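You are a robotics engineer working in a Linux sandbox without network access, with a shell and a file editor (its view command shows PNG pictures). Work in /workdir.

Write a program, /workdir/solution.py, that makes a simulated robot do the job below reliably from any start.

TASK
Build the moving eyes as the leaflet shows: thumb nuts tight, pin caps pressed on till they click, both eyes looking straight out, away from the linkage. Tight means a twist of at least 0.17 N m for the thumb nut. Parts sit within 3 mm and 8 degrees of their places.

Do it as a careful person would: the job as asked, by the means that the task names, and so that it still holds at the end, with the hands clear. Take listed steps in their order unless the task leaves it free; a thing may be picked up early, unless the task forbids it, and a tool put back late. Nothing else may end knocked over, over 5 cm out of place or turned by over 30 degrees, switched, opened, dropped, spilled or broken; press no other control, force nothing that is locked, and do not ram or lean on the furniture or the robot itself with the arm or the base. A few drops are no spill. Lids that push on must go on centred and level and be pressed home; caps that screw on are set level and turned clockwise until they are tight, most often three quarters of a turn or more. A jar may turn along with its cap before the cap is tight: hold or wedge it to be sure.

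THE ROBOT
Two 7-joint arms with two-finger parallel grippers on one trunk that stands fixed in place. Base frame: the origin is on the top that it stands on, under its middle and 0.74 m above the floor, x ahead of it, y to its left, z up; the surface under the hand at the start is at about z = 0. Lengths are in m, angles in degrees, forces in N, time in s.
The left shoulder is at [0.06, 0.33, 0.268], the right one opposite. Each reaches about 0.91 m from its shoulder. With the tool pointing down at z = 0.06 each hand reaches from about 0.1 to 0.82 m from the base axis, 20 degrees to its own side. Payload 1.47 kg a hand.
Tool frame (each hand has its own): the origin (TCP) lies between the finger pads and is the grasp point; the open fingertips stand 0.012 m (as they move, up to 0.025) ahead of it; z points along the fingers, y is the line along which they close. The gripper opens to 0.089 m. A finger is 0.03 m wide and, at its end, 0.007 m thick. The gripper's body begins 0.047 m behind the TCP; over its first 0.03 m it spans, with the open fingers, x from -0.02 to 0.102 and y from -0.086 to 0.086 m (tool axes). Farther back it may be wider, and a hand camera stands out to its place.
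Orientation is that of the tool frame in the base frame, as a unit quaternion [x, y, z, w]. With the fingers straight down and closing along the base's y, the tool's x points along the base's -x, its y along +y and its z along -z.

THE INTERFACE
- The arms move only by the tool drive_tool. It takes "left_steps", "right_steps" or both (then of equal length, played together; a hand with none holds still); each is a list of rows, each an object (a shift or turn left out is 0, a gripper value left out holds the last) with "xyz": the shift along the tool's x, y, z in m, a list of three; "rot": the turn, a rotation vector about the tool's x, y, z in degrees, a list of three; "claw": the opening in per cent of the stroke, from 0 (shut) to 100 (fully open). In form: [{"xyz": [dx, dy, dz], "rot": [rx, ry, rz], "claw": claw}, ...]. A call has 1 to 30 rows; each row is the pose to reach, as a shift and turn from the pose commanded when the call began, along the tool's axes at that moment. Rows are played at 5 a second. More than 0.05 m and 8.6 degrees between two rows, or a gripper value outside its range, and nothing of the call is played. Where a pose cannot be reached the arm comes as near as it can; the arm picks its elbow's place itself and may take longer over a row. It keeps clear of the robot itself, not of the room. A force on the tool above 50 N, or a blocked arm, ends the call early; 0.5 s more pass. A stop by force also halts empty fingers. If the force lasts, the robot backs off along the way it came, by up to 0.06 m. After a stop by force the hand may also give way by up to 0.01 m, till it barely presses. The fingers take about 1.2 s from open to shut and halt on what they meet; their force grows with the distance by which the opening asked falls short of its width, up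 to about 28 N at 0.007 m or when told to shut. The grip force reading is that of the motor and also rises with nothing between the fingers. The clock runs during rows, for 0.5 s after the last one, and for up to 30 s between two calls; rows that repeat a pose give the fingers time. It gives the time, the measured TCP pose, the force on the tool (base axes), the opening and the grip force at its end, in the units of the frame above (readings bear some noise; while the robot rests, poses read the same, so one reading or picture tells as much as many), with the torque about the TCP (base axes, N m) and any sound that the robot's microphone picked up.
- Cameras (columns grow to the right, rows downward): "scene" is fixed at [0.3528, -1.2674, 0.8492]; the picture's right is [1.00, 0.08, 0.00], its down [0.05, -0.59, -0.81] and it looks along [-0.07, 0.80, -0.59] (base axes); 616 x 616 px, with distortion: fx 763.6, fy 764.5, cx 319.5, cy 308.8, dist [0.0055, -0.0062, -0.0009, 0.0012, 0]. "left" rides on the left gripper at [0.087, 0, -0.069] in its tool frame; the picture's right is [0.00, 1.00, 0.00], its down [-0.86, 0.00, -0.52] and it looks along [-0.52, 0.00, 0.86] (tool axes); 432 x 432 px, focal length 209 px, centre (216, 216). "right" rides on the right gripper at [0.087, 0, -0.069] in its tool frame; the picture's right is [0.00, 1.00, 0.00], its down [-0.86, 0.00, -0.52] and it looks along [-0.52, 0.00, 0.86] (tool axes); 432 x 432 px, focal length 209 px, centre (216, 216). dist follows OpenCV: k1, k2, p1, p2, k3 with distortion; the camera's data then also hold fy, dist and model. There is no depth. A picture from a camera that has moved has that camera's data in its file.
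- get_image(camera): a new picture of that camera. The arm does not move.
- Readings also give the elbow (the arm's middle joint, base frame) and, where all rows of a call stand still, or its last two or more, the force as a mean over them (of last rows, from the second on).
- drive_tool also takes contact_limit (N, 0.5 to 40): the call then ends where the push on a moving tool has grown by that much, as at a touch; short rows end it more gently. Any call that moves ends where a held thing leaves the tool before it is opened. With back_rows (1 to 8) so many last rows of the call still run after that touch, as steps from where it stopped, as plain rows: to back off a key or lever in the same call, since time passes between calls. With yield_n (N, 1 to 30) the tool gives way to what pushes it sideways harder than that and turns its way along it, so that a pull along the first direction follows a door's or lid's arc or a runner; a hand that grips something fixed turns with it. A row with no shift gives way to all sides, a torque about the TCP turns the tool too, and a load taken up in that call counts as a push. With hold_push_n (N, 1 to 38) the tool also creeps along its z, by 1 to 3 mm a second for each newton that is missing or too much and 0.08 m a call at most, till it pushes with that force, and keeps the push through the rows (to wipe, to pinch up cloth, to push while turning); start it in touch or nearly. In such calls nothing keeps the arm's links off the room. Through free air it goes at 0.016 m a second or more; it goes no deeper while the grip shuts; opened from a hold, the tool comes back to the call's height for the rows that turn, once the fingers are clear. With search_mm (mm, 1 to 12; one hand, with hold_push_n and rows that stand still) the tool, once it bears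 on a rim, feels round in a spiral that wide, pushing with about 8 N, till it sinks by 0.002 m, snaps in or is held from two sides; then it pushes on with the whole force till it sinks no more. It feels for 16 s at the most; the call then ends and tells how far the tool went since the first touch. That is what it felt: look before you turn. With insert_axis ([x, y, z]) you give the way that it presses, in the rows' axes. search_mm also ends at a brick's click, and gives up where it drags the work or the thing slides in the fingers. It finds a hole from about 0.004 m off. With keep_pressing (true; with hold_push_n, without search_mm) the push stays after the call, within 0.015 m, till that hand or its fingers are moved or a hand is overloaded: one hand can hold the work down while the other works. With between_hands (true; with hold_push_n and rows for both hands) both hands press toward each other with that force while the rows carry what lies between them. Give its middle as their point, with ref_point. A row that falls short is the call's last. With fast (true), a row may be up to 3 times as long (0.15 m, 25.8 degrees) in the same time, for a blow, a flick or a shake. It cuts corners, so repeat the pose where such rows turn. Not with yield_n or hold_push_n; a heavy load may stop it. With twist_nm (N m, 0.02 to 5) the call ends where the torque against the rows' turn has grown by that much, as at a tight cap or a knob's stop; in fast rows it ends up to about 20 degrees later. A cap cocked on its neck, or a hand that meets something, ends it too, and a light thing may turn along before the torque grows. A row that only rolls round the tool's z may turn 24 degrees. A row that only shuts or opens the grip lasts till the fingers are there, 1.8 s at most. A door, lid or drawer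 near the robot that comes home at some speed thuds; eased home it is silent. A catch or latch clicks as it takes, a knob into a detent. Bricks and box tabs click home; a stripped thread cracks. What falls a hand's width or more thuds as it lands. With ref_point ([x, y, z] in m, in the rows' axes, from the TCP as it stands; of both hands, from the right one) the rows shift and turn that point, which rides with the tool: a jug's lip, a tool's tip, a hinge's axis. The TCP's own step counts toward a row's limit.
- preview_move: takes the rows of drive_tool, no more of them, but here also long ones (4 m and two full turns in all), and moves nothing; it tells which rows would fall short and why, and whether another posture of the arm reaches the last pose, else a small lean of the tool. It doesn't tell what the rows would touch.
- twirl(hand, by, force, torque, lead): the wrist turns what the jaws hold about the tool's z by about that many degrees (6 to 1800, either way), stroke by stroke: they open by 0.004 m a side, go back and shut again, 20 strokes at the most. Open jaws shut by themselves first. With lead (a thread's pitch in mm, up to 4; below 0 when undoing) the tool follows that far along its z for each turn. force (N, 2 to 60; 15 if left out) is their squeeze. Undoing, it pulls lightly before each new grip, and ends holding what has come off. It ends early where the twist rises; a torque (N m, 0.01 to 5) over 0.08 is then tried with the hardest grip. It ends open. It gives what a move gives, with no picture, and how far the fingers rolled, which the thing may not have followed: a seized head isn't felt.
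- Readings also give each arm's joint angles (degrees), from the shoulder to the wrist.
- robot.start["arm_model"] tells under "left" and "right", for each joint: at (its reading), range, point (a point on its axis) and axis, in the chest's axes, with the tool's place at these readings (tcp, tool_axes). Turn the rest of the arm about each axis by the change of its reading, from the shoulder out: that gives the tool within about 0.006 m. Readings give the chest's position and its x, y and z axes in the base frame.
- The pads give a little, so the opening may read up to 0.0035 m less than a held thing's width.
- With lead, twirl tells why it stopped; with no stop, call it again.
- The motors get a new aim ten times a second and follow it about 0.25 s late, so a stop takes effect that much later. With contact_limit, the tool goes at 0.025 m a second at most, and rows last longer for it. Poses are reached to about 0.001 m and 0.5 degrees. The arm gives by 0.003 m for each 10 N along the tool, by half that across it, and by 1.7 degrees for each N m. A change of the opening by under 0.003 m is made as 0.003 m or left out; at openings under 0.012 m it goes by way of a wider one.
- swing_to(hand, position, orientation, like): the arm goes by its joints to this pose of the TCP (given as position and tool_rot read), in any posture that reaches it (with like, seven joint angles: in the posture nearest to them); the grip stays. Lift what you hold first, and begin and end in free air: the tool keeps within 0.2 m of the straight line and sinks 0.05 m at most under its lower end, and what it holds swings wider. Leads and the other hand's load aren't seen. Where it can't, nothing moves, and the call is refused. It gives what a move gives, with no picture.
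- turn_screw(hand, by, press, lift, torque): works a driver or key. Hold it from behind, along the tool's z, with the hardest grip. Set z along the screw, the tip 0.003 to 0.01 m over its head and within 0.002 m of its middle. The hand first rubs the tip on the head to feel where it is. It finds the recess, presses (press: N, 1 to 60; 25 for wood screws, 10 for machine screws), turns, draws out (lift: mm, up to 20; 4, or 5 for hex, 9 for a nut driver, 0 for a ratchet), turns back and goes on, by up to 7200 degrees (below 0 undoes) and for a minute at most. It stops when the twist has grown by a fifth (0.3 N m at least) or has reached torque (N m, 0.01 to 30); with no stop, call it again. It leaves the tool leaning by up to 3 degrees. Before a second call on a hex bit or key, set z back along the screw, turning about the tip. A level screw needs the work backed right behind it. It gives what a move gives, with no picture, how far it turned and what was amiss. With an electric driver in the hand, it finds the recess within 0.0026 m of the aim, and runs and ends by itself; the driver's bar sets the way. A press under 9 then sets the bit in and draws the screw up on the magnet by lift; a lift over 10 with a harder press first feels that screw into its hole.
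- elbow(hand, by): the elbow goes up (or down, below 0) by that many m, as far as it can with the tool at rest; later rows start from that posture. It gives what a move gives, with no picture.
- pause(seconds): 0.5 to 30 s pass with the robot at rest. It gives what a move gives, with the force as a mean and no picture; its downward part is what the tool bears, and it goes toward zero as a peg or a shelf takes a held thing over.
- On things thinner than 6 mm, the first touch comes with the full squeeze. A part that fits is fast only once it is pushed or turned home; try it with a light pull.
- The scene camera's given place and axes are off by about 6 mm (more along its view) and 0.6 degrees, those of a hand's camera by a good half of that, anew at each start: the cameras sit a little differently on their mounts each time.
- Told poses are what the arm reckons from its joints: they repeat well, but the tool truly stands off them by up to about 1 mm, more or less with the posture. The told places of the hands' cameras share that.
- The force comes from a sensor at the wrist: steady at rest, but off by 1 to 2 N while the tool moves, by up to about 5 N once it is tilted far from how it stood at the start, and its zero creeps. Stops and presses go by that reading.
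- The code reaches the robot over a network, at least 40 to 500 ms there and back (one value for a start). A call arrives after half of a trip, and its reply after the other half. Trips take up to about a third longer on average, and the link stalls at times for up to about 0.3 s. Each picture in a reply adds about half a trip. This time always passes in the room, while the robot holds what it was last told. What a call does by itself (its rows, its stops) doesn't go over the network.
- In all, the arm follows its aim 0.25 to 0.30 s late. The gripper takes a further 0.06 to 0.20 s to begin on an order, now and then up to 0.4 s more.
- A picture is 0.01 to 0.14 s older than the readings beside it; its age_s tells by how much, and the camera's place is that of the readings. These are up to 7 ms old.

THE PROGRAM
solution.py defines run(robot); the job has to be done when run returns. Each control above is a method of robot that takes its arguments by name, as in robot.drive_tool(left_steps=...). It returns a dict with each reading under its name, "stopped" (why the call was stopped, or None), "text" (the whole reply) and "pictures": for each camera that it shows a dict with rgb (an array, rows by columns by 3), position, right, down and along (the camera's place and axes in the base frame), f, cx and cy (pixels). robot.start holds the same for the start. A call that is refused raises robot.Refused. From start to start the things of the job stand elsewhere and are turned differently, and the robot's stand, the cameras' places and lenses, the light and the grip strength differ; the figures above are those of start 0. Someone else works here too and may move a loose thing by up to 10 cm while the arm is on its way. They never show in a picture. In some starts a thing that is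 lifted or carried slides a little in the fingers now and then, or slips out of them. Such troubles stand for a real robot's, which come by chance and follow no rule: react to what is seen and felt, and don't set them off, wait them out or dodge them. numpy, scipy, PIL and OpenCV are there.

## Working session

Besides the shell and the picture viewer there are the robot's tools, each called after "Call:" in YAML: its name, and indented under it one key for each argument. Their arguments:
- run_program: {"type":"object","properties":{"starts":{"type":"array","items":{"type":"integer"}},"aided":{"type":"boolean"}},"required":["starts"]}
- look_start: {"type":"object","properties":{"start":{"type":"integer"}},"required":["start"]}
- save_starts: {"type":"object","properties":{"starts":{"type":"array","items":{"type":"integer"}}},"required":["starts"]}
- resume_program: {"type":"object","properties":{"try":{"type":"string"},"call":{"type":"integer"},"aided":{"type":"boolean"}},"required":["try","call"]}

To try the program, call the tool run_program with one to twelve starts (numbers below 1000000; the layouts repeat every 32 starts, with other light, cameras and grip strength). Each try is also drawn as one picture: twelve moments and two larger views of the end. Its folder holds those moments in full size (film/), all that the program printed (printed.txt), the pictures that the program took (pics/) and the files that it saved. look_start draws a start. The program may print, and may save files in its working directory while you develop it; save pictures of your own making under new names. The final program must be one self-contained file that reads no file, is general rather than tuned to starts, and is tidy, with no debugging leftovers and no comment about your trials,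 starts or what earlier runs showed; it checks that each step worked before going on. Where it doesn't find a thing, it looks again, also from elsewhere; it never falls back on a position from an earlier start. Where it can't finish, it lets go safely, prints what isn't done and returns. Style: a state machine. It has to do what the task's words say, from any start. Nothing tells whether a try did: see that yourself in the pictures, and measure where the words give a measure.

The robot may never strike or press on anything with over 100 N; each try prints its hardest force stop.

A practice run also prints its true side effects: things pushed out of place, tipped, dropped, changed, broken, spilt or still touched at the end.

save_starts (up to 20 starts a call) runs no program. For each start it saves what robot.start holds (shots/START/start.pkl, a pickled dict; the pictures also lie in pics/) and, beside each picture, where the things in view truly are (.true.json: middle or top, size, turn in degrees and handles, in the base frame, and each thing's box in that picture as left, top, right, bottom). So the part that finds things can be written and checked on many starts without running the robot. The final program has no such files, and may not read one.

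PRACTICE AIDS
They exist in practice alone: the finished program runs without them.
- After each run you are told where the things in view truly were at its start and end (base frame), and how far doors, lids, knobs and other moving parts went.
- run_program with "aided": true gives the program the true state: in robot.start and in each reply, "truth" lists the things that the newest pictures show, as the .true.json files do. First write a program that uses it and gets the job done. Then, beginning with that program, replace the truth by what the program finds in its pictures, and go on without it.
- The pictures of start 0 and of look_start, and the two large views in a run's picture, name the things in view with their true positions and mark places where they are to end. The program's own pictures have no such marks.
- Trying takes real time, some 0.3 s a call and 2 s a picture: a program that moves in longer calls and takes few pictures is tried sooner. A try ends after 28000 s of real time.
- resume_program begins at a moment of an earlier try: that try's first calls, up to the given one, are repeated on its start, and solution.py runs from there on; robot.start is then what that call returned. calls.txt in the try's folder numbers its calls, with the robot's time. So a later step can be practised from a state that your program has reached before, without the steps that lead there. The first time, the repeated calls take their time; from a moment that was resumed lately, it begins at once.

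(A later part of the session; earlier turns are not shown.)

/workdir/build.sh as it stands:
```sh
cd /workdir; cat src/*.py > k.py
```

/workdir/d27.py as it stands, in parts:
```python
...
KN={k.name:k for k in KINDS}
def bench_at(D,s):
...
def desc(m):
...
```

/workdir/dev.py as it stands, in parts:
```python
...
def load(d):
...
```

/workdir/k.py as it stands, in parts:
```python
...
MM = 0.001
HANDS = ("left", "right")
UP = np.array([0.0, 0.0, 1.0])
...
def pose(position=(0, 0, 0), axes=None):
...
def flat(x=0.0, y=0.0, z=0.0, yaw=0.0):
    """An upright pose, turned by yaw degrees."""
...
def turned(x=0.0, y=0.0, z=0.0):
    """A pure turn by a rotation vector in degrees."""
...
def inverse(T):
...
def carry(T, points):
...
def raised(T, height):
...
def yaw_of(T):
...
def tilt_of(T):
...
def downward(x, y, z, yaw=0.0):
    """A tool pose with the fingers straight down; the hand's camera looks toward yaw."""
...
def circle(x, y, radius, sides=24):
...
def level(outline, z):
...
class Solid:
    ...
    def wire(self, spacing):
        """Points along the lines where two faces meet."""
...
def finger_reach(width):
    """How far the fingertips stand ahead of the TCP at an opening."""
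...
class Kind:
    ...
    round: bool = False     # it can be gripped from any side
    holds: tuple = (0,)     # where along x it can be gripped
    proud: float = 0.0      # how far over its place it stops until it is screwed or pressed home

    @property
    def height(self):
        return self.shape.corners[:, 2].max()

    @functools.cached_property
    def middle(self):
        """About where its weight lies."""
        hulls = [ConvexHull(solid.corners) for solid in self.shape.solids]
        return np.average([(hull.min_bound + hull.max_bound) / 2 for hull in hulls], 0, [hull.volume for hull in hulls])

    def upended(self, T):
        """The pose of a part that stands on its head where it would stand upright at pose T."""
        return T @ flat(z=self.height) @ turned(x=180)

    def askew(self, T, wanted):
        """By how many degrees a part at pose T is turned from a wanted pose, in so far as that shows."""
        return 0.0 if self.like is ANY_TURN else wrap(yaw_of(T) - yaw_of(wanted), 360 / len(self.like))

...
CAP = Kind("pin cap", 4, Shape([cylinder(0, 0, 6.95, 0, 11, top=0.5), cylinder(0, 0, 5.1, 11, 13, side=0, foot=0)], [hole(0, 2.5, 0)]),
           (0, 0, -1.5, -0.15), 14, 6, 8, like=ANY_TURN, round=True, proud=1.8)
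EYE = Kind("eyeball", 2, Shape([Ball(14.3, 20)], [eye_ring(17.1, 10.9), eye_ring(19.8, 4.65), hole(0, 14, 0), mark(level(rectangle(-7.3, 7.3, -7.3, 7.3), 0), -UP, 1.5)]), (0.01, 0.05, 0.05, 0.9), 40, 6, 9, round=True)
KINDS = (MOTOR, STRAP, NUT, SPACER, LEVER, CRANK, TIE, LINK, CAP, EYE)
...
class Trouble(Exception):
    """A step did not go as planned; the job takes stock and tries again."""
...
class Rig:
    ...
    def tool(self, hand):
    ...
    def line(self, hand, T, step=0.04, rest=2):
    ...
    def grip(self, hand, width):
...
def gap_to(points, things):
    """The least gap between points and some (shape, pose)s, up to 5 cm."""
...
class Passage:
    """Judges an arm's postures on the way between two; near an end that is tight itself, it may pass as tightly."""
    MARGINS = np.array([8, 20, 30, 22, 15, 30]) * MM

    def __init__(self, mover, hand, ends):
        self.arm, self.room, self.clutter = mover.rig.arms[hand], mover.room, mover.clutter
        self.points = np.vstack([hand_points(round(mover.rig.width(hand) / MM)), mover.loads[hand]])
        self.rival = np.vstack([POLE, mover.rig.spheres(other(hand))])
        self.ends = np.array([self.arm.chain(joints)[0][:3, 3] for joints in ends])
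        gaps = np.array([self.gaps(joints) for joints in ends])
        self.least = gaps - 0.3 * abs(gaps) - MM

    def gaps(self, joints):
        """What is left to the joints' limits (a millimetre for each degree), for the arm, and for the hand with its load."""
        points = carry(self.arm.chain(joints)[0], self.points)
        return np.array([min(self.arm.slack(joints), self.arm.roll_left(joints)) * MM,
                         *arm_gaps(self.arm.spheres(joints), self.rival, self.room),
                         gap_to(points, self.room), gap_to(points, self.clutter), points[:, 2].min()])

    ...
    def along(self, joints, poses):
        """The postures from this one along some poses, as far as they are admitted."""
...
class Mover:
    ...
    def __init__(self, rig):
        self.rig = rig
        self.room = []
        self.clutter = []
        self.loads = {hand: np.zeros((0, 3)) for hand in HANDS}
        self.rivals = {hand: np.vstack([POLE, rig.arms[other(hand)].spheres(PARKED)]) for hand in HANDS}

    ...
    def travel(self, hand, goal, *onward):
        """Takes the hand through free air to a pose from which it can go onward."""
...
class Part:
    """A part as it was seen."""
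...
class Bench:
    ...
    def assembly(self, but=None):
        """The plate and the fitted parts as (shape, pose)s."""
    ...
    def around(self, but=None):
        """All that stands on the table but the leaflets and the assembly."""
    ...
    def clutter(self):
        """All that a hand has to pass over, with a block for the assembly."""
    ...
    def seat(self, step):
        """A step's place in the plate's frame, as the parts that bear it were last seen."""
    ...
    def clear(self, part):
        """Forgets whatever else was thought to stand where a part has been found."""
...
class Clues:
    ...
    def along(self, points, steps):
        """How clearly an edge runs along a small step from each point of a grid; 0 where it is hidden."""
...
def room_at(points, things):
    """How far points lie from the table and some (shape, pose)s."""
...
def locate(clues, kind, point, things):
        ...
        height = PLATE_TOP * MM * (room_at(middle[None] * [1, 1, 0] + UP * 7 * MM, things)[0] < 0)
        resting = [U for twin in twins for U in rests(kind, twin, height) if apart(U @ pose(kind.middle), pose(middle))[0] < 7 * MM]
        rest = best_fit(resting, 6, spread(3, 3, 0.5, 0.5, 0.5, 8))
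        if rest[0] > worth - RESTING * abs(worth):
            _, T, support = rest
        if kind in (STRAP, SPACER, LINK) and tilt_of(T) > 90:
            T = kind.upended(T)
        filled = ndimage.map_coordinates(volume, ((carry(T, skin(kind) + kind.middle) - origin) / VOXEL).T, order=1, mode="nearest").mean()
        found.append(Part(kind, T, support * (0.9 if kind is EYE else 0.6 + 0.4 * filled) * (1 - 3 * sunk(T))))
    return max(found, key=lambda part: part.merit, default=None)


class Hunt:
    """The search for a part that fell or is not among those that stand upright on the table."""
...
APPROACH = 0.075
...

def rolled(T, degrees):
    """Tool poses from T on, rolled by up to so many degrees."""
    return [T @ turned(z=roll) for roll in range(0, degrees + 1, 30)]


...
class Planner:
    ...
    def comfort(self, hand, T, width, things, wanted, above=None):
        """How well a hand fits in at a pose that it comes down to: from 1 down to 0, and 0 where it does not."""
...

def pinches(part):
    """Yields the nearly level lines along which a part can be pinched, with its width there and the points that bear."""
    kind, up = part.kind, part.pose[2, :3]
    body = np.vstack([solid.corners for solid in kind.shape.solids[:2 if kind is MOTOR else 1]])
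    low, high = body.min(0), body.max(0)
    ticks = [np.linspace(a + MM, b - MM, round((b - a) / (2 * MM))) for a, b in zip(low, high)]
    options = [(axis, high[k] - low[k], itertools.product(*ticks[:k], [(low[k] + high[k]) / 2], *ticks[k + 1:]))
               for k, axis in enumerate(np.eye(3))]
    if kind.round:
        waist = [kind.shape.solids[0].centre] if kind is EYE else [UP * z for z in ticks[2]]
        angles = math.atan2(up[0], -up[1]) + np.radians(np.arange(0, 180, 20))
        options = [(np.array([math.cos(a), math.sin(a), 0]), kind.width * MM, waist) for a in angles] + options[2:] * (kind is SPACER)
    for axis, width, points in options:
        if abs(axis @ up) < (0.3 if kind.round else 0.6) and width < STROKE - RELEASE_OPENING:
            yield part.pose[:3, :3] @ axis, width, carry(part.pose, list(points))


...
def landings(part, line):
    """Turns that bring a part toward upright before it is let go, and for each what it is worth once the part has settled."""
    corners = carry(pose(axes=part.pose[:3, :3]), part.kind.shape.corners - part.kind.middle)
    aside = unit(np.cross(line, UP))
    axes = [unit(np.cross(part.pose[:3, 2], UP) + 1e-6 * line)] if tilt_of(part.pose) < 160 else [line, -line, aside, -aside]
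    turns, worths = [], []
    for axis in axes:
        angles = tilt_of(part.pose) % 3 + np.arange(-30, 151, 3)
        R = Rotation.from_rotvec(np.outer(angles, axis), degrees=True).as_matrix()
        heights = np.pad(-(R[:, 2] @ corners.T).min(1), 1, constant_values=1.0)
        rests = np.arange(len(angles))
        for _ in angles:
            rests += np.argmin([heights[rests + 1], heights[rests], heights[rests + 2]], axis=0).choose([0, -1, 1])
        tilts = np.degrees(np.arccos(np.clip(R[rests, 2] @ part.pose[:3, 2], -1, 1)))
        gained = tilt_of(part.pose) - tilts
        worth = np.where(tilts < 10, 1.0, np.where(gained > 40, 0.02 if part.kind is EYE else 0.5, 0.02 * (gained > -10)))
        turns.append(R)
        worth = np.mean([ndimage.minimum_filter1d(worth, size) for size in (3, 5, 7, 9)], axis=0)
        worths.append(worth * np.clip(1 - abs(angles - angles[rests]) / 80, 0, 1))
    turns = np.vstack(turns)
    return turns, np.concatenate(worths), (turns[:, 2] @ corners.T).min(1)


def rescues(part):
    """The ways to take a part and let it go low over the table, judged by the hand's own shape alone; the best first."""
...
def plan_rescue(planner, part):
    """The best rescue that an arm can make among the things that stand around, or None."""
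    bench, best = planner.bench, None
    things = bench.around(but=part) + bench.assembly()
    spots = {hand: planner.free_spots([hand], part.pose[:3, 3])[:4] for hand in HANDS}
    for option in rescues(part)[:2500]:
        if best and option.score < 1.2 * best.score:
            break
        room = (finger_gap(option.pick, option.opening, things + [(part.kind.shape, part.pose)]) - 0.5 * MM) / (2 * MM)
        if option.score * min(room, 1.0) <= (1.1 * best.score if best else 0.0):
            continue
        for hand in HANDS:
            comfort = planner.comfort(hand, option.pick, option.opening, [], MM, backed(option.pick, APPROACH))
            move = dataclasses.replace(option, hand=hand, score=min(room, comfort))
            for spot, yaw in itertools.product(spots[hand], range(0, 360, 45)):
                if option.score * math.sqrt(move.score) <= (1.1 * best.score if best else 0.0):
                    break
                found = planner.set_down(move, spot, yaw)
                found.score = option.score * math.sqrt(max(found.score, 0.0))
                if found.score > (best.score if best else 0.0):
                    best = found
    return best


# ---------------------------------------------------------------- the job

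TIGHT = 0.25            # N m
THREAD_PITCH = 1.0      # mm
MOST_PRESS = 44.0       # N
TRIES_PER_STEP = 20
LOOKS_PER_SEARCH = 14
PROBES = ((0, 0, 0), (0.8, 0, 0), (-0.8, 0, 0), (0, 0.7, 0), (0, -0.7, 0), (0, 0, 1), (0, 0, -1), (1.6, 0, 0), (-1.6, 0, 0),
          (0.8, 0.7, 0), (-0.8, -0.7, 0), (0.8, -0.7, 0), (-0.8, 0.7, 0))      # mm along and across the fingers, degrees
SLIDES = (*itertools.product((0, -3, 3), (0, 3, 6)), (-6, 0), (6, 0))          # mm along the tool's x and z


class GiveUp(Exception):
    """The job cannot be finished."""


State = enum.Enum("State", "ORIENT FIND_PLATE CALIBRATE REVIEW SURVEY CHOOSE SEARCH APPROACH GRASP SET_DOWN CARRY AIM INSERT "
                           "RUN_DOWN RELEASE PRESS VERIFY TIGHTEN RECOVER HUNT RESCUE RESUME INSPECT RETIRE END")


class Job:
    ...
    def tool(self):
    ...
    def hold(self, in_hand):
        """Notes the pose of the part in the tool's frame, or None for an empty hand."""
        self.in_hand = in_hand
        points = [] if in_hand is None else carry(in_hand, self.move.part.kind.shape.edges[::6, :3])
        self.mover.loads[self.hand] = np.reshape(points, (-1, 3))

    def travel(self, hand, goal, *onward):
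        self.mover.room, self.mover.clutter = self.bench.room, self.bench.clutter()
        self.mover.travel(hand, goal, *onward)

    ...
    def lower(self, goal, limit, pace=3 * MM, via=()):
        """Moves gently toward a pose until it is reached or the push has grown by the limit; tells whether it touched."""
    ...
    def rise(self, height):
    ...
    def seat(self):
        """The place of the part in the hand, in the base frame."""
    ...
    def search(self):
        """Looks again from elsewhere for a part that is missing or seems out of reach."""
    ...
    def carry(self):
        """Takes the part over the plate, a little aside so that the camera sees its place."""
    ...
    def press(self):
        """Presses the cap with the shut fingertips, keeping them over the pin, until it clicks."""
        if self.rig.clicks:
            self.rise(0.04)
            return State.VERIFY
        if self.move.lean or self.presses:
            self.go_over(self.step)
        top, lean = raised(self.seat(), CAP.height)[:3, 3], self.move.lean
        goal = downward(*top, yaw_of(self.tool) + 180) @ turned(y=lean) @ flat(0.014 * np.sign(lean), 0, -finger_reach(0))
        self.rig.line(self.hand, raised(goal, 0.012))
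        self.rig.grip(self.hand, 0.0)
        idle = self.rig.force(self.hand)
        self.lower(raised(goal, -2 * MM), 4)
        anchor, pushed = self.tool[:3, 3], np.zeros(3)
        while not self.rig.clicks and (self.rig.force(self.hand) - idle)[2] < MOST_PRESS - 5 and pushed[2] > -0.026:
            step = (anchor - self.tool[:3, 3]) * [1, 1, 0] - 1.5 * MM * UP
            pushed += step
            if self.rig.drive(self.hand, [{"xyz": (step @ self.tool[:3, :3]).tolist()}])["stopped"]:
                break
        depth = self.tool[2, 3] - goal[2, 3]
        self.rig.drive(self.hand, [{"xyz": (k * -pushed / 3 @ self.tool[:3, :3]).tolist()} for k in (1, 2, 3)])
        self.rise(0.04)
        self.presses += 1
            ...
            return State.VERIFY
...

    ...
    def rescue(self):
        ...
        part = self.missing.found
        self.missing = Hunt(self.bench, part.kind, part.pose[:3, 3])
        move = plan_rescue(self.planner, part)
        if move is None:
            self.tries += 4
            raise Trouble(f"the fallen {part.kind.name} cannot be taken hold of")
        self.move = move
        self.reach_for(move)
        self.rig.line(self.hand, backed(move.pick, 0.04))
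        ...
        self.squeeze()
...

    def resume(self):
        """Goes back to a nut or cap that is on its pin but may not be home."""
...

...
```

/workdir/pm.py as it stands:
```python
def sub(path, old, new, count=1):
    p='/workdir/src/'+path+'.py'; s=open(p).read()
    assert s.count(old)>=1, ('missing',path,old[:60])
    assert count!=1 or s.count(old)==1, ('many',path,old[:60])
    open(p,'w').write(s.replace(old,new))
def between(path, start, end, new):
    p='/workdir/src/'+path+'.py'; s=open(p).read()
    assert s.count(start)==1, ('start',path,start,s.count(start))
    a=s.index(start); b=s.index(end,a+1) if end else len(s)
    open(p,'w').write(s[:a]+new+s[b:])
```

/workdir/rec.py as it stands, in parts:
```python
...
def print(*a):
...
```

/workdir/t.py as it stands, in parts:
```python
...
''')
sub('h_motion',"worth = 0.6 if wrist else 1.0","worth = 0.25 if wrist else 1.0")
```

```bash
cd /workdir && cat src/d_models.py; cat drop.py; cat rec.py; cat d68.py; cat d27.py; cat d66.py
```

```text
# ---------------------------------------------------------------- the hand and the foot of the camera pole

POLE_FOOT = (Shape([cylinder(0, 0, 47, 0, 42), box(-40, 42, -30, 30, 42, 88), box(-110, 72, -26, 26, 88, 108)]), np.eye(4))


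def finger_reach(width):
    """How far the fingertips stand ahead of the TCP at an opening."""
    return float(np.interp(width, np.array([0, 15, 28, 40, 60, 75, 89]) * MM,
                           np.array([24.4, 25.2, 25.0, 24.1, 21.2, 17.5, 12.3]) * MM))


def slab(half, outline):
    """The hull of an outline in the tool's y and z, so thick to each side."""
    return Hull([(x, y, z) for x in (-half, half) for y, z in outline])


@functools.lru_cache(maxsize=None)
def finger_shape(width):
    """The fingers and their links in the tool's frame, at an opening in mm."""
    tip, inner, knee = finger_reach(width * MM) / MM, width / 2, (52 + 0.42 * width, -35 - 0.33 * width)
    parts = ((16, rectangle(inner - 0.3, inner + 7.3, tip - 41, tip + 0.5)),
             (9, rectangle(inner, inner + 14, tip - 42, tip - 10)),
             (14.5, [(inner, tip - 39), (inner + 16, tip - 39), (inner + 16, tip - 50), (30, -52), (8, -52)]),
             (10, [(inner + 15, tip - 41), (inner + 28, tip - 54), (inner + 15, tip - 62)]),
             (8, [(inner + 28, tip - 54), knee, (52, -52 - 0.4 * width), (inner + 15, tip - 62)]))
    return Shape([slab(half, np.array(outline) * (side, 1)) for half, outline in parts for side in (1, -1)])


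@functools.lru_cache(maxsize=None)
def hand_points(width):
    """Points all over the edges of the gripper, its camera and the wrist, in the tool's frame."""
    solids = [Prism(rectangle(-24, 24, -51, 51, 9), -75, -46), Prism(rectangle(-29, 29, -52, 52, 10), -90, -75),
              Prism(rectangle(-37, 37, -52, 52, 16), -160, -90), Prism(circle(0, 0, 47, 12), -295, -160),
              box(72, 115, -18, 18, -105, -60), box(30, 90, -7, 7, -135, -90), box(-58, -28, -20, 20, -125, -78)]
    return np.vstack([solid.wire(10 * MM) for solid in solids] + [solid.wire(6 * MM) for solid in finger_shape(width).solids])


# ---------------------------------------------------------------- the kit (sizes in mm)

PLATE_TOP = 9
PIVOTS = ((-72.5, -56.5), (7.5, -56.5))
STUDS = ((85.5, 8.5), (85.5, 68.5))
CRADLE = (61.5, 38.5)
SHAFT_X, CRANK_THROW, LEVER_HALF = -24, 13, 22.5


def plate_shape():
    top, walls = PLATE_TOP, ((20, 23, 21, 56), (20, 43, 21, 24), (20, 43, 53, 56),
                             (100, 103, 21, 56), (76.5, 103, 21, 24), (76.5, 103, 53, 56))
    return Shape([box(-112.5, 112.5, -86.5, 86.5, 4, top, side=0.3, foot=0.2), box(-95.3, 30.4, -18.45, -6.6, top, 27),
                  box(-104.6, -32.9, 43.8, 79.4, top, 27, top=0.5, side=0.3, foot=0.3),
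                  *(box(*wall, top, 16.3, top=0.6, side=0.3, foot=0.3) for wall in walls),
                  *(cylinder(*pivot, 3, top, 43.5, top=0.5, foot=0.3) for pivot in PIVOTS),
                  *(cylinder(*stud, 3, top, 46.5, top=0.5, foot=0.3) for stud in STUDS)])


def pin(x, z0, z1):
    return cylinder(x, 0, 2.45, z0, z1 - 0.7, foot=0.4)


def hole(x, radius, z):
    """The rim of a hole, in a top face or, at z = 0, in the foot."""
    return mark(level(circle(x, 0, radius, 16), z), UP if z else -UP)


def bar(spacing, width, radius, *extras):
    """A flat bar with a hole at each end."""
    half = (spacing + width) / 2
    return Shape([box(-half, half, -width / 2, width / 2, 0, 8, corner=2), *extras],
                 [hole(side * spacing / 2, radius, z) for side in (1, -1) for z in (0, 8)])


def eye_ring(x, radius):
    return mark(np.insert(circle(0, 14.3, radius), 0, x, axis=1) * MM, np.array([1.0, 0, 0]), 1.5)


@dataclasses.dataclass(eq=False)
class Kind:
    """A kind of part, upright in a frame at the middle of its foot."""
    name: str
    count: int
    shape: Shape
    paint: tuple            # its two tints, and its least and most lightness, against the table's
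    width: float            # between the fingers
    tips: float             # height of the fingertips over its foot
    entry: float            # how far it goes down over its pins or into its seat
    like: tuple = (0,)      # turns after which it is the same
    round: bool = False     # it can be gripped from any side
    holds: tuple = (0,)     # where along x it can be gripped
    proud: float = 0.0      # how far over its place it stops until it is screwed or pressed home

    @property
    def height(self):
        return self.shape.corners[:, 2].max()

    def middle(self):
        """About where its weight lies."""
        hulls = [ConvexHull(solid.corners) for solid in self.shape.solids]
        return np.average([(hull.min_bound + hull.max_bound) / 2 for hull in hulls], 0, [hull.volume for hull in hulls])

    def upended(self, T):
        """The pose of a part that stands on its head where it would stand upright at pose T."""
        return T @ flat(z=self.height) @ turned(x=180)

    def askew(self, T, wanted):
        """By how many degrees a part at pose T is turned from a wanted pose, in so far as that shows."""
        return 0.0 if self.like is ANY_TURN else wrap(yaw_of(T) - yaw_of(wanted), 360 / len(self.like))

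    @property
    def radius(self):
        return np.linalg.norm(self.shape.corners[:, :2], axis=1).max()


ANY_TURN = tuple(range(0, 360, 15))
PLATE = plate_shape()
MOTOR = Kind("gear motor", 1, Shape([
    RoundedBox((-38, -14, 0), (8, 14, 22.2), 2.5), RoundedBox((8, -13.9, 0), (37.9, 13.9, 22), 2.6),
    cylinder(SHAFT_X, 0, 9, 21, 24.2, top=0.5, side=0, foot=0),
    box(SHAFT_X - 4, SHAFT_X + 4, -2.6, 2.6, 24.2, 32.5, top=2, side=1.5, foot=1)]), (0.07, 0.26, -0.5, 0.8), 28, 9.5, 7.5, holds=(-4,))
STRAP = Kind("motor strap", 1, bar(60, 18, 3.7), (0, -0.01, -0.3, 1.5), 18, 1.8, 16, like=(0, 180))
NUT = Kind("thumb nut", 2, Shape([cylinder(0, 0, 12.45, 4.8, 13.2), cylinder(0, 0, 6, 0, 4.8, top=0, side=0.3, foot=0.3)],
                                 [hole(0, 3, 13.2), hole(0, 3, 0)]), (0.11, 0.4, -0.9, 1.2), 24.8, 4.5, 8, like=ANY_TURN, round=True, proud=5.8)
SPACER = Kind("spacer", 2, Shape([cylinder(0, 0, 9, 0, 18)], [hole(0, 3.9, 18), hole(0, 3.9, 0)]), (0.01, 0.04, -0.1, 0.9), 18, 5, 35, like=ANY_TURN, round=True)
LEVER = Kind("eye lever", 2, Shape([box(-31.5, 31.5, -9, 9, 0, 10, corner=2.5), box(-29.5, -15.5, -7, 7, 10, 19),
                                    pin(LEVER_HALF, 10, 26)]), (-0.14, -0.28, -0.6, 0.4), 18, 1.8, 17, holds=(-8,))
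CRANK = Kind("crank wheel", 1, Shape([cylinder(0, 0, 19, 0, 11.8), pin(CRANK_THROW, 11.8, 28)], [hole(0, 3.5, 0)]), (0.32, 0.4, -0.5, 0.5), 38, 1.8, 9, round=True)
TIE = Kind("tie bar", 1, bar(80, 16, 3.2, pin(0, 8, 24)), (0.38, 0.24, -0.6, 0.4), 16, 1.8, 16, like=(0, 180))
LINK = Kind("link", 1, bar(79.2, 14, 3.1), (-0.27, 0.08, -0.5, 0.4), 14, 1.8, 16, like=(0, 180), holds=(20, -20))
CAP = Kind("pin cap", 4, Shape([cylinder(0, 0, 6.95, 0, 11, top=0.5), cylinder(0, 0, 5.1, 11, 13, side=0, foot=0)], [hole(0, 2.5, 0)]),
           (0, 0, -1.5, -0.15), 14, 6, 8, like=ANY_TURN, round=True, proud=1.8)
EYE = Kind("eyeball", 2, Shape([Ball(14.3, 20)], [eye_ring(17.1, 10.9), eye_ring(19.8, 4.65), hole(0, 14, 0), mark(level(rectangle(-7.3, 7.3, -7.3, 7.3), 0), -UP, 1.5)]), (0.01, 0.05, 0.05, 0.9), 40, 6, 9, round=True)
KINDS = (MOTOR, STRAP, NUT, SPACER, LEVER, CRANK, TIE, LINK, CAP, EYE)


@dataclasses.dataclass(eq=False)
class Step:
    """A part's place: on one point, or across two, each given as (what bears it, x, y) in that thing's frame."""
    name: str
    kind: Kind
    z: float
    points: list
    turn: float = 0.0       # against what bears it


STEPS = (
    Step("motor", MOTOR, 9, [("plate", *CRADLE)]),
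    Step("strap", STRAP, 31, [("plate", *stud) for stud in STUDS]),
    Step("first nut", NUT, 39, [("plate", *STUDS[0])]),
    Step("second nut", NUT, 39, [("plate", *STUDS[1])]),
    Step("first spacer", SPACER, 9, [("plate", *PIVOTS[0])]),
    Step("second spacer", SPACER, 9, [("plate", *PIVOTS[1])]),
    Step("first lever", LEVER, 27, [("plate", PIVOTS[0][0], PIVOTS[0][1] + LEVER_HALF)], 90),
    Step("second lever", LEVER, 27, [("plate", PIVOTS[1][0], PIVOTS[1][1] + LEVER_HALF)], 90),
    Step("crank", CRANK, 33, [("motor", SHAFT_X, 0)], -90),
    Step("tie bar", TIE, 37, [("first lever", LEVER_HALF, 0), ("second lever", LEVER_HALF, 0)]),
    Step("link", LINK, 45, [("tie bar", 0, 0), ("crank", CRANK_THROW, 0)]),
    Step("first lever's cap", CAP, 45.3, [("first lever", LEVER_HALF, 0)]),
    Step("second lever's cap", CAP, 45.3, [("second lever", LEVER_HALF, 0)]),
    Step("tie bar's cap", CAP, 53.3, [("tie bar", 0, 0)]),
    Step("crank's cap", CAP, 53.3, [("crank", CRANK_THROW, 0)]),
    Step("first eye", EYE, 37, [("first lever", -LEVER_HALF, 0)], 180),
    Step("second eye", EYE, 37, [("second lever", -LEVER_HALF, 0)], 180),
)

# ---- drop hook
import random as _random
_call=Rig.call; _plan={}; _rng=[None]
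def _dropping(self,control,**a):
    out=_call(self,control,**a); j=JOB[0]
    if _rng[0] is None: _rng[0]=_random.Random(int(self.robot.start['left_position'][0]*1e4)+SEED)
    rng=_rng[0]
    if TAG[0].split(':')[-1] in ('carry','aim') and j.in_hand is not None and j.holding():
        name=j.step.name
        if name not in _plan: _plan[name]=rng.randint(1,5) if rng.random()<DROP*(0.5 if j.step.kind is CAP else 1) else -1
        _plan[name]-=1
        if _plan[name]==0:
            hand=j.hand; w=j.move.width; T=self.tool(hand); low=(T@j.in_hand)[2,3]<j.bench.top()+0.02
            v=np.array([rng.uniform(-1,1),rng.uniform(-1,1),0])*(0.002 if low else 0.008); r=np.array([rng.uniform(-1,1),rng.uniform(-1,1),0])*(1 if low else 5)
            rows=[dict(xyz=(v*k).tolist(),rot=(r*k).tolist(),**({'claw':100*(w+0.006)/STROKE} if k>1 else {})) for k in (1,2,3,4)]
            _call(self,'drive_tool',**{hand+'_steps':rows+rows[-1:]*2})
            _call(self,'drive_tool',**{hand+'_steps':self.rows(hand,between(self.tool(hand),T))})
            _call(self,'drive_tool',**{hand+'_steps':[{'claw':max(0,100*(w-SQUEEZE)/STROKE)}]})
            raise Trouble('DROPPED')
    return out
Rig.call=_dropping
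DROP,SEED=0.35,0

# ---- development recorder
import pickle as _pickle, time as _time, traceback as _tb
LOG=[]; TAG=['']; EXTRA={}; EVENTS=[]; JOB=[None]
np.set_printoptions(precision=4,suppress=True,linewidth=200)
_view_of=Rig.view_of
def _rec_view(self,hand,picture):
    v=_view_of(self,hand,picture); j=JOB[0]
    LOG.append(dict(tag=TAG[0],hand=hand,pic=dict(picture),tool=v.tool,mount=v.mount,width=v.width,robot=v.robot,t=self.state['t'],truth=getattr(self.robot,'truth',None),n=getattr(self.robot,'n',0),before=_snap(j)))
    v.index=len(LOG)-1
    return v
Rig.view_of=_rec_view
def _snap(j):
    if j is None or j.bench is None: return None
    b=j.bench; m=j.move
    return dict(plate=b.plate,fitted={k:p.pose.copy() for k,p in b.fitted.items()},loose=[(p.kind.name,p.pose.copy(),p.merit,p.range) for p in b.loose],in_hand=j.in_hand,missing=j.missing and (j.missing.kind.name,j.missing.origin,list(j.missing.examined),j.missing.found and (j.missing.found.pose,j.missing.found.merit)),step=j.step and j.step.name,
        move=m and dict(kind=m.part.kind.name,pose=m.part.pose.copy(),hand=m.hand,**{a:getattr(m,a,None) for a in ('hold','turn','lean','seat_turn')},pick=m.pick,spot=m.spot,score=m.score),
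        room=[(s.corners[:,0].min(),s.corners[:,0].max()) for s,_ in b.room[:-2]],mounts=dict(j.rig.mounts),tools={h:j.rig.tool(h) for h in HANDS})
class Proxy:
    def __init__(s,r):
        s._r=r; s.start=r.start; s.Refused=r.Refused; s.truth=r.start.get('truth'); s.n=0; s.calls=[]
    def __getattr__(s,name):
        f=getattr(s._r,name)
        def g(**k):
            o=f(**k); s.n+=1
            if o.get('truth'): s.truth=o['truth']
            s.calls.append((s.n,name,k,{a:b for a,b in o.items() if a!='pictures'},TAG[0]))
            return o
        return g
def _wrap(name):
    f=getattr(Job,name)
    def g(self):
        TAG[0]=f"{STEPS.index(self.step) if self.step else 17}:{name}"; t0=_time.time(); c0=_time.process_time(); n0=self.rig.robot.n; out=None
        try:
            out=f(self); return out
        except Exception as e:
            out=repr(e); raise
        finally: EVENTS.append(dict(tag=TAG[0],out=str(out),n0=n0,n=self.rig.robot.n,real=_time.time()-t0,cpu=_time.process_time()-c0,t=self.rig.state['t'],views=len(LOG),snap=_snap(self)))
    setattr(Job,name,g)
for _s in State:
    if _s.name!='END': _wrap(_s.name.lower())
_print=print; PRINTS=[]
def print(*a):
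    t=' '.join(map(str,a)); PRINTS.append((TAG[0],t))
    if not t.endswith('is in its place.') or ',' in t: _print(t[:150])
def run(robot):
    p=Proxy(robot); t0=_time.time()
    try:
        JOB[0]=Job(p); JOB[0].run()
    finally:
        j=JOB[0]
        if j and j.bench: EXTRA.update(floor=j.bench.floor,tints=j.bench.tints,clear=np.packbits(j.bench.relief.clear),bare=j.bench.relief.bare,gaps=j.bench.gaps)
        _pickle.dump(dict(views=LOG,calls=p.calls,events=EVENTS,prints=PRINTS,start={k:v for k,v in robot.start.items() if k!='pictures'},extra=EXTRA),open('log.pkl','wb'))
        _print(f'real {_time.time()-t0:.0f}s robot {j.rig.state["t"]:.0f}s calls {p.n} pics {len(LOG)}')
# runs the locate benchmark
from d27 import *
import glob,multiprocessing as mp
def case(f):
    c=pickle.load(open(f,'rb')); b,mv,pl=bench_at(c,c['snap']); kind=KN[c['kind']]
    views=[View(e['pic'],e['hand'],e['tool'],e['mount'],e['width'],e['robot']) for e in c['views']]
    things=b.room+b.assembly()+[(p.kind.shape,p.pose) for p in b.loose]
    return c,b,pl,kind,views,things
def mid(kind,T): return carry(T,(kind.shape.corners.min(0)+kind.shape.corners.max(0))/2)
def one(f):
    c,b,pl,kind,views,things=case(f); t=c['truth']; t0=time.time()
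    p=locate([Clues(v,kind,b.tints[v.hand],things) for v in views],kind,c['point'],things)
    r=dict(f=f[8:-4],kind=kind.name,t=t,merit=p.merit if p else 0,pose=p and p.pose,dt=time.time()-t0)
    if p and t:
        sym=kind in (STRAP,SPACER,LINK); tt=min(t['tilt'],180-t['tilt']) if sym else t['tilt']
        r['d']=np.linalg.norm(mid(kind,p.pose)-t['centre'])*1e3; r['dtilt']=abs(tilt_of(p.pose)-tt); r['tilt']=tilt_of(p.pose)
    return r
def good(r): return r.get('d',99)<4 and r.get('dtilt',99)<10
if __name__=='__main__':
    import re
    F=sorted(glob.glob('tmp/loc/*'))
    if len(sys.argv)>2: F=[f for f in F if re.search(sys.argv[2],pickle.load(open(f,'rb'))['kind']+f)]
    R=mp.Pool(2).map(one,F,1); pickle.dump(R,open(f'tmp/loc_{sys.argv[1]}.pkl','wb'))
    P=[r for r in R if r['t']]
    print('present',len(P),'good',sum(map(good,P)),'good&sure',sum(good(r) and r['merit']>0.5 for r in P),'bad&sure',sum(not good(r) and r['merit']>0.48 for r in P),'time %.1f'%np.mean([r['dt'] for r in R]))
    for r in P:
        if not good(r) or r['merit']<0.5: print(f"{r['f']:18s}{r['kind']:11s} z{r['t']['centre'][2]*1e3:.0f} t{r['t']['tilt']:<4d} -> m{r['merit']:.2f} d{r.get('d',0):.1f} t{r.get('tilt',0):.0f}")
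    print('absent',[(r['f'][2:],r['kind'][:5],round(r['merit'],2)) for r in R if not r['t'] and r['merit']>0.3],len(R)-len(P))
from fake import *
import sys,re
np.set_printoptions(precision=3,suppress=True)
KN={k.name:k for k in KINDS}
def bench_at(D,s):
    rig=rig_at(D); mv=Mover(rig); X=D['extra']
    b=Bench(X['floor'],X['tints'],[np.zeros(3)]+[a.shoulder for a in rig.arms.values()])
    b.relief.clear=np.unpackbits(X['clear'])[:b.relief.clear.size].reshape(b.relief.clear.shape)>0; b.relief.bare=X['bare']; b.gaps=X['gaps']; b.room=b.fixtures(); mv.room=b.room
    b.plate=s['plate']; b.loose=[Part(KN[n],T,m,r) for n,T,m,r in s['loose']]; b.fitted={k:Part([x for x in STEPS if x.name==k][0].kind,T) for k,T in s['fitted'].items()}
    return b,mv,Planner(mv,b)
def desc(m):
    if m is None: return None
    G=m.spot@m.grasp; x=carry(inverse(m.pick),carry(m.part.pose,m.part.kind.middle))
    return f"score {m.score:.2f} {m.hand} w{m.width*1e3:.0f} lean {180-tilt_of(m.pick):.0f}->{180-tilt_of(G):.0f} tilt->{tilt_of(m.spot):.0f} fall {carry(m.spot,m.part.kind.shape.corners)[:,2].min()*1e3:.1f} com {x*1e3}"
if __name__=='__main__':
    D=pickle.load(open('runs/021_start12/log.pkl','rb')); s=[e for e in D['events'] if e['tag']=='4:choose'][0]['snap']
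    b,mv,pl=bench_at(D,s); spot=pl.free_spots(HANDS,b.plate[:3,3])[0]; print(spot)
    for kind,R in ((EYE,turned(y=144)),(EYE,turned(y=170)),(NUT,turned(y=180))) if len(sys.argv)>1 else ((SPACER,turned(y=90)),(CAP,turned(y=90)),(CAP,turned(y=180)),(NUT,turned(y=90)),(NUT,turned(y=180)),(NUT,turned(y=37)),(CRANK,turned(y=90)),(CRANK,turned(y=150)),(EYE,turned(y=144)),(EYE,turned(y=90)),
                   (LEVER,turned(x=90)),(LEVER,turned(x=180)@turned(y=8)),(TIE,turned(x=90)),(TIE,turned(x=117)),(LINK,turned(x=90)),(STRAP,turned(x=90)),(MOTOR,turned(x=90)),(MOTOR,turned(x=140))):
        T=flat(*spot[:2],-carry(R,kind.shape.corners)[:,2].min(),40)@R; t0=time.time()
        print(kind.name,round(tilt_of(T)),desc(plan_rescue(pl,Part(kind,T))),f'{time.time()-t0:.0f}s')
# events with truth of the moved kind
from err_lib import *
import sys,re
V,D=load('runs/'+sys.argv[1]); pat=sys.argv[2]; v0=0
for e in D['events']:
    if re.search(pat,e['tag']) and not e['tag'].endswith('choose'):
        s=e['snap']; m=s['move']; kind=STEPS[min(16,int(e['tag'].split(':')[0]))].kind
        tr=''
        if e['views']>v0:
            tr=' '.join(f"({t['centre'][0]:.3f},{t['centre'][1]:.3f},{t['centre'][2]:.3f} y{t['yaw']:.0f} t{t.get('tilt',0):.0f})" for t in V[e['views']-1].truth if NAMES.get(t['name']) is kind)
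        f=s['missing'] and s['missing'][3]
        f=f" found {f[0][:3,3].round(3)} t{tilt_of(f[0]):.0f} y{yaw_of(f[0]):.0f} m{f[1]:.2f}" if f else ''
        print(f"{e['tag'].split(':')[1]} n{e['n']} v{e['views']} {m and m['hand'][0]}{f}",e['out'][:60] if not e['out'].startswith('State') else '',tr)
    v0=e['views']
```

```bash
cd /workdir && cat > d69.py <<'E'
# collects rescue cases from runs
from d27 import *
import glob
C=[]
for r in sorted(glob.glob('runs/0[23]*_start*')):
    try: D=pickle.load(open(r+'/log.pkl','rb'))
    except Exception as e: continue
    if 'extra' not in D or 'clear' not in D['extra']: continue
    E=D['events']
    for a,e in zip(E,E[1:]):
        if e['tag'].endswith(':rescue') and a['snap']['missing'] and a['snap']['missing'][3]:
            s=a['snap']; T,m=s['missing'][3]
            C.append(dict(run=r[5:],n=e['n0'],tag=e['tag'],out=e['out'],snap=s,extra=D['extra'],start=D['start'],calls=D['calls'][:1],kind=s['missing'][0],pose=T,merit=m))
            P=inverse(s['plate'])@T
            print(r[5:],e['n0'],e['tag'],s['missing'][0],(carry(P,KN[s['missing'][0]].middle)*1e3).round(0),f't{tilt_of(T):.0f} m{m:.2f}',e['out'][:50])
    del D
pickle.dump(C,open('tmp/rescues.pkl','wb'))
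E
sh build.sh; cat fake.py | head -30; time python3 d69.py
```

```text
from dev import *
class Fake:
    class Refused(Exception): pass
    def __init__(s,start): s.start=start
    def preview_move(s,**k): return {'text':'ok'}
def rig_at(D,n=None):
    r=Rig(Fake(D['start']))
    for c in D['calls']:
        if n is not None and c[0]>n: break
        if 'left_position' in c[3]: r.state=c[3]
    return r
024_start13 189 1:rescue motor strap [ 14. 108.  10.] t10 m0.68 State.SET_DOWN
024_start16 264 3:rescue thumb nut [45. 81. 14.] t1 m0.62 State.SET_DOWN
024_start16 289 3:rescue thumb nut [ 49. 201.   6.] t178 m0.74 State.SET_DOWN
024_start16 315 3:rescue thumb nut [  5. 293.   6.] t179 m0.73 State.SET_DOWN
024_start16 339 3:rescue thumb nut [  9. 297.  13.] t91 m0.73 State.SET_DOWN
028_start0 938 14:rescue pin cap [86. -4. 16.] t132 m0.34 Trouble('the fallen pin cap cannot be taken hold o
028_start0 1500 14:rescue pin cap [-69. -34.  17.] t73 m0.34 Trouble('the fallen pin cap cannot be taken hold o
028_start20 951 16:rescue eyeball [ 2. 15. 29.] t33 m0.42 Trouble('the fallen eyeball cannot be taken hold o
028_start20 1048 16:rescue eyeball [ 3. 15. 27.] t65 m0.36 Trouble('the fallen eyeball cannot be taken hold o
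028_start20 1155 16:rescue eyeball [ 2. 16. 27.] t32 m0.41 Trouble('the fallen eyeball cannot be taken hold o
028_start20 1446 16:rescue eyeball [-3. 16. 26.] t77 m0.39 Trouble('the fallen eyeball cannot be taken hold o
028_start29 126 0:rescue gear motor [-13. 127.  20.] t151 m0.52 State.SET_DOWN
028_start29 163 0:rescue gear motor [-295. -269.   15.] t90 m0.60 State.SET_DOWN
035_start33 110 0:rescue gear motor [59. -4. 25.] t7 m0.60 State.SET_DOWN
035_start33 810 14:rescue pin cap [-24.  58.  17.] t90 m0.40 State.SET_DOWN
035_start33 847 14:rescue pin cap [211.  56.   9.] t88 m0.60 State.SET_DOWN
035_start33 883 14:rescue pin cap [207.  56.   8.] t179 m0.70 State.SET_DOWN
035_start33 909 14:rescue pin cap [209.  59.  11.] t123 m0.61 State.SET_DOWN
035_start33 945 14:rescue pin cap [-191.  -57.    8.] t179 m0.80 State.SET_DOWN
035_start33 972 14:rescue pin cap [-188. -110.    9.] t136 m0.70 State.SET_DOWN
035_start33 998 14:rescue pin cap [-198.  -38.    8.] t88 m0.67 State.SET_DOWN
035_start33 1034 14:rescue pin cap [-290.  100.    7.] t178 m0.71 State.SET_DOWN
035_start33 1064 14:rescue pin cap [-301.  259.    8.] t60 m0.63 Trouble('the fingers shut to 17.5 mm')
035_start33 1101 14:rescue pin cap [-300.  259.    8.] t138 m0.68 State.SET_DOWN
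035_start33 1130 14:rescue pin cap [-301.  257.    7.] t89 m0.62 State.SET_DOWN
035_start33 1525 16:rescue eyeball [-44. -39.  31.] t68 m0.41 Trouble('the fallen eyeball cannot be taken hold o
035_start33 1574 16:rescue eyeball [-44. -42.  28.] t139 m0.43 Trouble('the fallen eyeball cannot be taken hold o
035_start35 282 3:rescue thumb nut [72. 96. 12.] t42 m0.82 State.SET_DOWN
035_start35 568 7:rescue eye lever [-332.   25.   10.] t90 m0.76 State.SET_DOWN
035_start35 728 10:rescue link [-22.  44.  16.] t88 m0.70 State.SET_DOWN
035_start35 764 10:rescue link [-198.  -49.    8.] t87 m0.59 State.SET_DOWN
035_start35 1053 15:rescue eyeball [-230.   72.   19.] t143 m0.48 State.SET_DOWN
035_start35 1204 16:rescue eyeball [-25. -53.  32.] t45 m0.50 Trouble('the fallen eyeball cannot be taken hold o
035_start35 1274 16:rescue eyeball [-28. -55.  32.] t16 m0.45 Trouble('the fallen eyeball cannot be taken hold o
035_start35 1310 16:rescue eyeball [-29. -54.  29.] t99 m0.51 Trouble('the fallen eyeball cannot be taken hold o
035_start35 1334 16:rescue eyeball [-27. -52.  33.] t30 m0.52 Trouble('the fallen eyeball cannot be taken hold o
035_start36 114 0:rescue gear motor [62. -0. 26.] t3 m0.54 State.SET_DOWN
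035_start36 174 0:rescue gear motor [ 54. 110.  15.] t90 m0.59 State.SET_DOWN
035_start36 565 5:rescue spacer [ 10. -69.  19.] t1 m0.56 State.SET_DOWN
035_start36 711 7:rescue eye lever [ 48. -50.  19.] t89 m0.74 State.SET_DOWN
035_start36 814 8:rescue crank wheel [ 9. 38. 27.] t41 m0.79 State.SET_DOWN
035_start36 1295 16:rescue eyeball [334.  14.  17.] t176 m0.52 State.SET_DOWN
035_start36 1663 16:rescue eyeball [ 99. -45.  27.] t143 m0.57 State.SET_DOWN
035_start36 1704 16:rescue eyeball [194. -39.  18.] t47 m0.56 State.SET_DOWN
035_start36 1898 16:rescue eyeball [-23. -56.  26.] t179 m0.56 State.SET_DOWN
035_start36 2000 16:rescue eyeball [187. -27.  17.] t147 m0.36 State.SET_DOWN
035_start36 2339 16:rescue eyeball [288. -56.  17.] t75 m0.43 State.SET_DOWN
035_start37 112 0:rescue gear motor [48. 41. 31.] t141 m0.62 State.SET_DOWN
035_start37 147 0:rescue gear motor [  36. -136.   15.] t92 m0.62 State.SET_DOWN
035_start37 317 3:rescue thumb nut [52. 64. 21.] t45 m0.71 State.SET_DOWN
035_start37 599 7:rescue eye lever [ 41. -49.  19.] t89 m0.77 State.SET_DOWN
035_start37 740 9:rescue tie bar [-34. -39.  41.] t0 m0.67 State.SET_DOWN
035_start48 188 2:rescue thumb nut [49.  7. 16.] t19 m0.59 Trouble('the fallen thumb nut cannot be taken hold
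035_start48 201 2:rescue thumb nut [49.  6. 14.] t2 m0.54 Trouble('the fallen thumb nut cannot be taken hold
035_start48 218 2:rescue thumb nut [49.  8. 13.] t4 m0.53 Trouble('the fallen thumb nut cannot be taken hold
035_start48 233 2:rescue thumb nut [48.  7. 13.] t5 m0.55 Trouble('the fallen thumb nut cannot be taken hold
035_start62 478 7:rescue eye lever [-10. -34.  28.] t24 m0.73 State.SET_DOWN
035_start62 577 8:rescue crank wheel [14. 56. 29.] t51 m0.65 State.SET_DOWN
035_start62 703 10:rescue link [ 1. 10. 62.] t49 m0.52 Trouble('the fallen link cannot be taken hold of')
035_start62 725 10:rescue link [ 0. 10. 61.] t48 m0.54 Trouble('the fallen link cannot be taken hold of')
035_start62 758 10:rescue link [ 1. 10. 61.] t50 m0.50 Trouble('the fallen link cannot be taken hold of')
035_start62 770 10:rescue link [-0. 10. 61.] t50 m0.52 Trouble('the fallen link cannot be taken hold of')
real	0m7.565s
user	0m4.761s
sys	0m2.523s
```

```bash
cd /workdir && cat > p_.py <<'E'
from pm import *
# 1. real assembly as its own gap
sub('h_motion','MARGINS = np.array([8, 20, 30, 22, 15, 30]) * MM','MARGINS = np.array([8, 20, 30, 22, 15, 15, 30]) * MM')
sub('h_motion','self.arm, self.room, self.clutter = mover.rig.arms[hand], mover.room, mover.clutter',
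 'self.arm, self.room, self.groups = mover.rig.arms[hand], mover.room, (mover.room, mover.clutter, mover.work)')
sub('h_motion','gap_to(points, self.room), gap_to(points, self.clutter), points[:, 2].min()])','*(gap_to(points, things) for things in self.groups), points[:, 2].min()])')
sub('h_motion','''        self.room = []
        self.clutter = []
''','''        self.room, self.clutter, self.work = [], [], []
''')
sub('m_job','self.mover.room, self.mover.clutter = self.bench.room, self.bench.clutter()','self.mover.room, self.mover.clutter, self.mover.work = self.bench.room, self.bench.clutter(), self.bench.assembly()')
sub('m_job','carry(in_hand, self.move.part.kind.shape.edges[::6, :3])','carry(in_hand, self.move.part.kind.outline)')
sub('d_models','''    def upended(self, T):''','''    @functools.cached_property
    def outline(self):
        """Points all over its edges."""
        return np.vstack([solid.wire(8 * MM) for solid in self.shape.solids])

    def upended(self, T):''')
# 3. eyes
sub('la_rescue','0.02 if part.kind is EYE else 0.5','0.3 if part.kind is EYE else 0.5')
sub('ka_stray','support * (0.9 if kind is EYE','support * (0.82 if kind is EYE')
sub('la_rescue','(0.3 if kind.round else 0.6)','(0.3 if kind.round else 0.8)')
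sub('la_rescue','''                if found.score > (best.score if best else 0.0):
                    best = found
    return best
''','''                if found.score > (best.score if best else 0.0):
                    best = found
    return best


def plan_drag(planner, part):
    """How the fingertips draw a hemmed-in part by its top toward the open, or None. A ball rolls along under them."""
    things, middle = planner.bench.around(but=part) + planner.bench.assembly(), carry(part.pose, part.kind.middle)
    body, lead = carry(part.pose, part.kind.outline), DRAG / 2 * (part.kind is EYE)
    halo = np.vstack([body + offset for offset in level(circle(0, 0, 15, 8), 3)])
    options = []
    for yaw in range(0, 360, 20):
        way = flat(yaw=yaw)[:3, 0]
        clash = max((room_at(body + 3 * MM * UP + way * DRAG * k / 3, things) < 0).mean() for k in (1, 2, 3))
        worth = math.exp(-30 * clash - 10 * (room_at(halo + way * DRAG, things) < 0).mean())
        for hand, turn, lean in itertools.product(HANDS, range(0, 360, 180 if lead else 90), (0, 15, -15)):
            first = fingertips_on([*(middle - way * lead)[:2], body[:, 2].max()], yaw + turn, lean)
            options.append(Drag(worth * (1 - abs(lean) / 20), part, hand, first, pose(way * (DRAG + 2 * lead)) @ first))
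    best = None
    for drag in sorted(options, key=lambda drag: -drag.score):
        if drag.score > (best.score if best else 0.01):
            drag.score *= min(planner.comfort(drag.hand, T, 0.0, things, 3 * MM) for T in (drag.first, drag.last))
            best = drag if drag.score > (best.score if best else 0.01) else best
    return best
''')
sub('la_rescue','''def pinches(part):''','''@dataclasses.dataclass(eq=False)
class Drag:
    """Between which poses the shut fingers draw a part along."""
    score: float
    part: Part
    hand: str
    first: np.ndarray
    last: np.ndarray


def pinches(part):''')
sub('la_rescue','''@dataclasses.dataclass(eq=False)
class Rescue:''','''DRAG = 0.026


@dataclasses.dataclass(eq=False)
class Rescue:''')
sub('l_plan','''def rolled(T, degrees):''','''def fingertips_on(point, yaw, lean):
    """The tool's pose with its shut fingertips on a point; leaning ones touch it with their low corner."""
    return downward(*point, yaw) @ turned(y=lean) @ flat(0.014 * np.sign(lean), 0, -finger_reach(0))


def rolled(T, degrees):''')
sub('m_job','''        top, lean = raised(self.seat(), CAP.height)[:3, 3], self.move.lean
        goal = downward(*top, yaw_of(self.tool) + 180) @ turned(y=lean) @ flat(0.014 * np.sign(lean), 0, -finger_reach(0))
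''','''        goal = fingertips_on(raised(self.seat(), CAP.height)[:3, 3], yaw_of(self.tool) + 180, self.move.lean)
''')
sub('m_job','HUNT RESCUE RESUME','HUNT RESCUE DRAG RESUME')
sub('m_job','''        self.missing = Hunt(self.bench, part.kind, part.pose[:3, 3])
        move = plan_rescue(self.planner, part)
        if move is None:
            self.tries += 4
            raise Trouble(f"the fallen {part.kind.name} cannot be taken hold of")
        self.move = move
''','''        move = plan_rescue(self.planner, part)
        if move is None:
            return State.DRAG
        self.move, self.missing = move, Hunt(self.bench, part.kind, part.pose[:3, 3])
''')
sub('m_job','''    def resume(self):''','''    def drag(self):
        """Draws a fallen part out of a nook in which the fingers have no room beside it."""
        part = self.missing.found
        self.missing, self.doubtful = Hunt(self.bench, part.kind, part.pose[:3, 3]), bool(self.bench.fitted)
        self.tries += 2
        drag = plan_drag(self.planner, part)
        if drag is None:
            raise Trouble(f"the fallen {part.kind.name} is out of reach")
        self.move = drag
        self.travel(self.hand, raised(drag.first, APPROACH), drag.first, drag.last)
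        self.rig.grip(self.hand, 0.0)
        self.rig.line(self.hand, raised(drag.first, 0.015))
        self.planner.failures.append((self.hand, drag.first))
        if self.lower(raised(drag.first, -6 * MM), 4, MM):
            self.lower(raised(drag.last, self.tool[2, 3] - drag.last[2, 3]), 15)
        self.rise(APPROACH)
        return State.CHOOSE

    def resume(self):''')
E
python3 p_.py && sh build.sh && cat > d70.py <<'E'
from d27 import *
import multiprocessing as mp
C=pickle.load(open('tmp/rescues.pkl','rb'))
def one(c):
    b,mv,pl=bench_at(c,c['snap']); p=Part(KN[c['kind']],c['pose']); b.clear(p); t0=time.time()
    r=plan_rescue(pl,p); t1=time.time(); d=plan_drag(pl,p); P=inverse(b.plate)
    s=d and f"drag {d.score:.2f} {d.hand} lean {180-tilt_of(d.first):.0f} way {(P[:3,:3]@(d.last-d.first)[:3,3]*1e3).round(0)}"
    print(c['run'],c['n'],c['kind'],(carry(P@p.pose,p.kind.middle)*1e3).round(0),desc(r),f'{t1-t0:.0f}s |',s,f'{time.time()-t1:.0f}s',flush=True)
if __name__=='__main__': mp.Pool(2).map(one,[c for c in C if re.search(sys.argv[1],c['run']+c['out']+c['kind'])],1)
E
python3 d70.py 'cannot be'; python3 -c "
from dev import *
print([(k.name,len(k.outline)) for k in KINDS])"
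```

```text
028_start0 1500 pin cap [-69. -34.  17.] None 2s | None 2s
028_start20 951 eyeball [ 2. 15. 29.] None 4s | None 1s
028_start0 938 pin cap [86. -4. 16.] None 5s | None 4s
028_start20 1048 eyeball [ 3. 15. 27.] None 1s | None 1s
028_start20 1446 eyeball [-3. 16. 26.] None 1s | None 1s
028_start20 1155 eyeball [ 2. 16. 27.] None 4s | None 1s
035_start33 1525 eyeball [-44. -39.  31.] None 1s | drag 0.23 left lean 0 way [ 30. -43.   0.] 0s
035_start33 1574 eyeball [-44. -42.  28.] None 3s | drag 0.06 left lean 15 way [ 30. -43.   0.] 1s
035_start35 1204 eyeball [-25. -53.  32.] None 4s | drag 0.99 left lean 0 way [ -3. -52.  -0.] 0s
035_start35 1310 eyeball [-29. -54.  29.] None 1s | drag 0.99 left lean 0 way [ -3. -52.  -0.] 0s
035_start35 1334 eyeball [-27. -52.  33.] None 4s | drag 0.79 left lean 0 way [-20. -48.   0.] 0s
035_start35 1274 eyeball [-28. -55.  32.] None 11s | drag 0.99 left lean 0 way [ -3. -52.  -0.] 0s
035_start48 188 thumb nut [49.  7. 16.] None 9s | drag 0.92 left lean 0 way [ 11. -24.   0.] 0s
035_start48 201 thumb nut [49.  6. 14.] None 9s | None 0s
035_start48 218 thumb nut [49.  8. 13.] None 9s | None 0s
035_start48 233 thumb nut [48.  7. 13.] None 9s | None 0s
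035_start62 703 link [ 1. 10. 62.] score 0.03 left w14 lean 77->72 tilt->24 fall 0.1 com [-11.166 -29.799  24.598] 6s | drag 1.00 left lean 0 way [10. 24. -0.] 0s
035_start62 725 link [ 0. 10. 61.] score 0.05 left w14 lean 77->71 tilt->21 fall 0.0 com [-11.517 -29.388  24.709] 5s | drag 1.00 left lean 0 way [10. 24. -0.] 0s
035_start62 758 link [ 1. 10. 61.] score 0.04 right w14 lean 77->71 tilt->18 fall 0.7 com [-11.418 -30.605  24.673] 6s | drag 1.00 left lean 0 way [10. 24. -0.] 0s
035_start62 770 link [-0. 10. 61.] score 0.04 right w14 lean 77->71 tilt->15 fall 0.4 com [-12.531 -29.71   25.077] 6s | drag 1.00 left lean 0 way [10. 24. -0.] 0s
[('gear motor', 412), ('motor strap', 56), ('thumb nut', 160), ('spacer', 128), ('eye lever', 112), ('crank wheel', 132), ('tie bar', 100), ('link', 64), ('pin cap', 160), ('eyeball', 140)]
```

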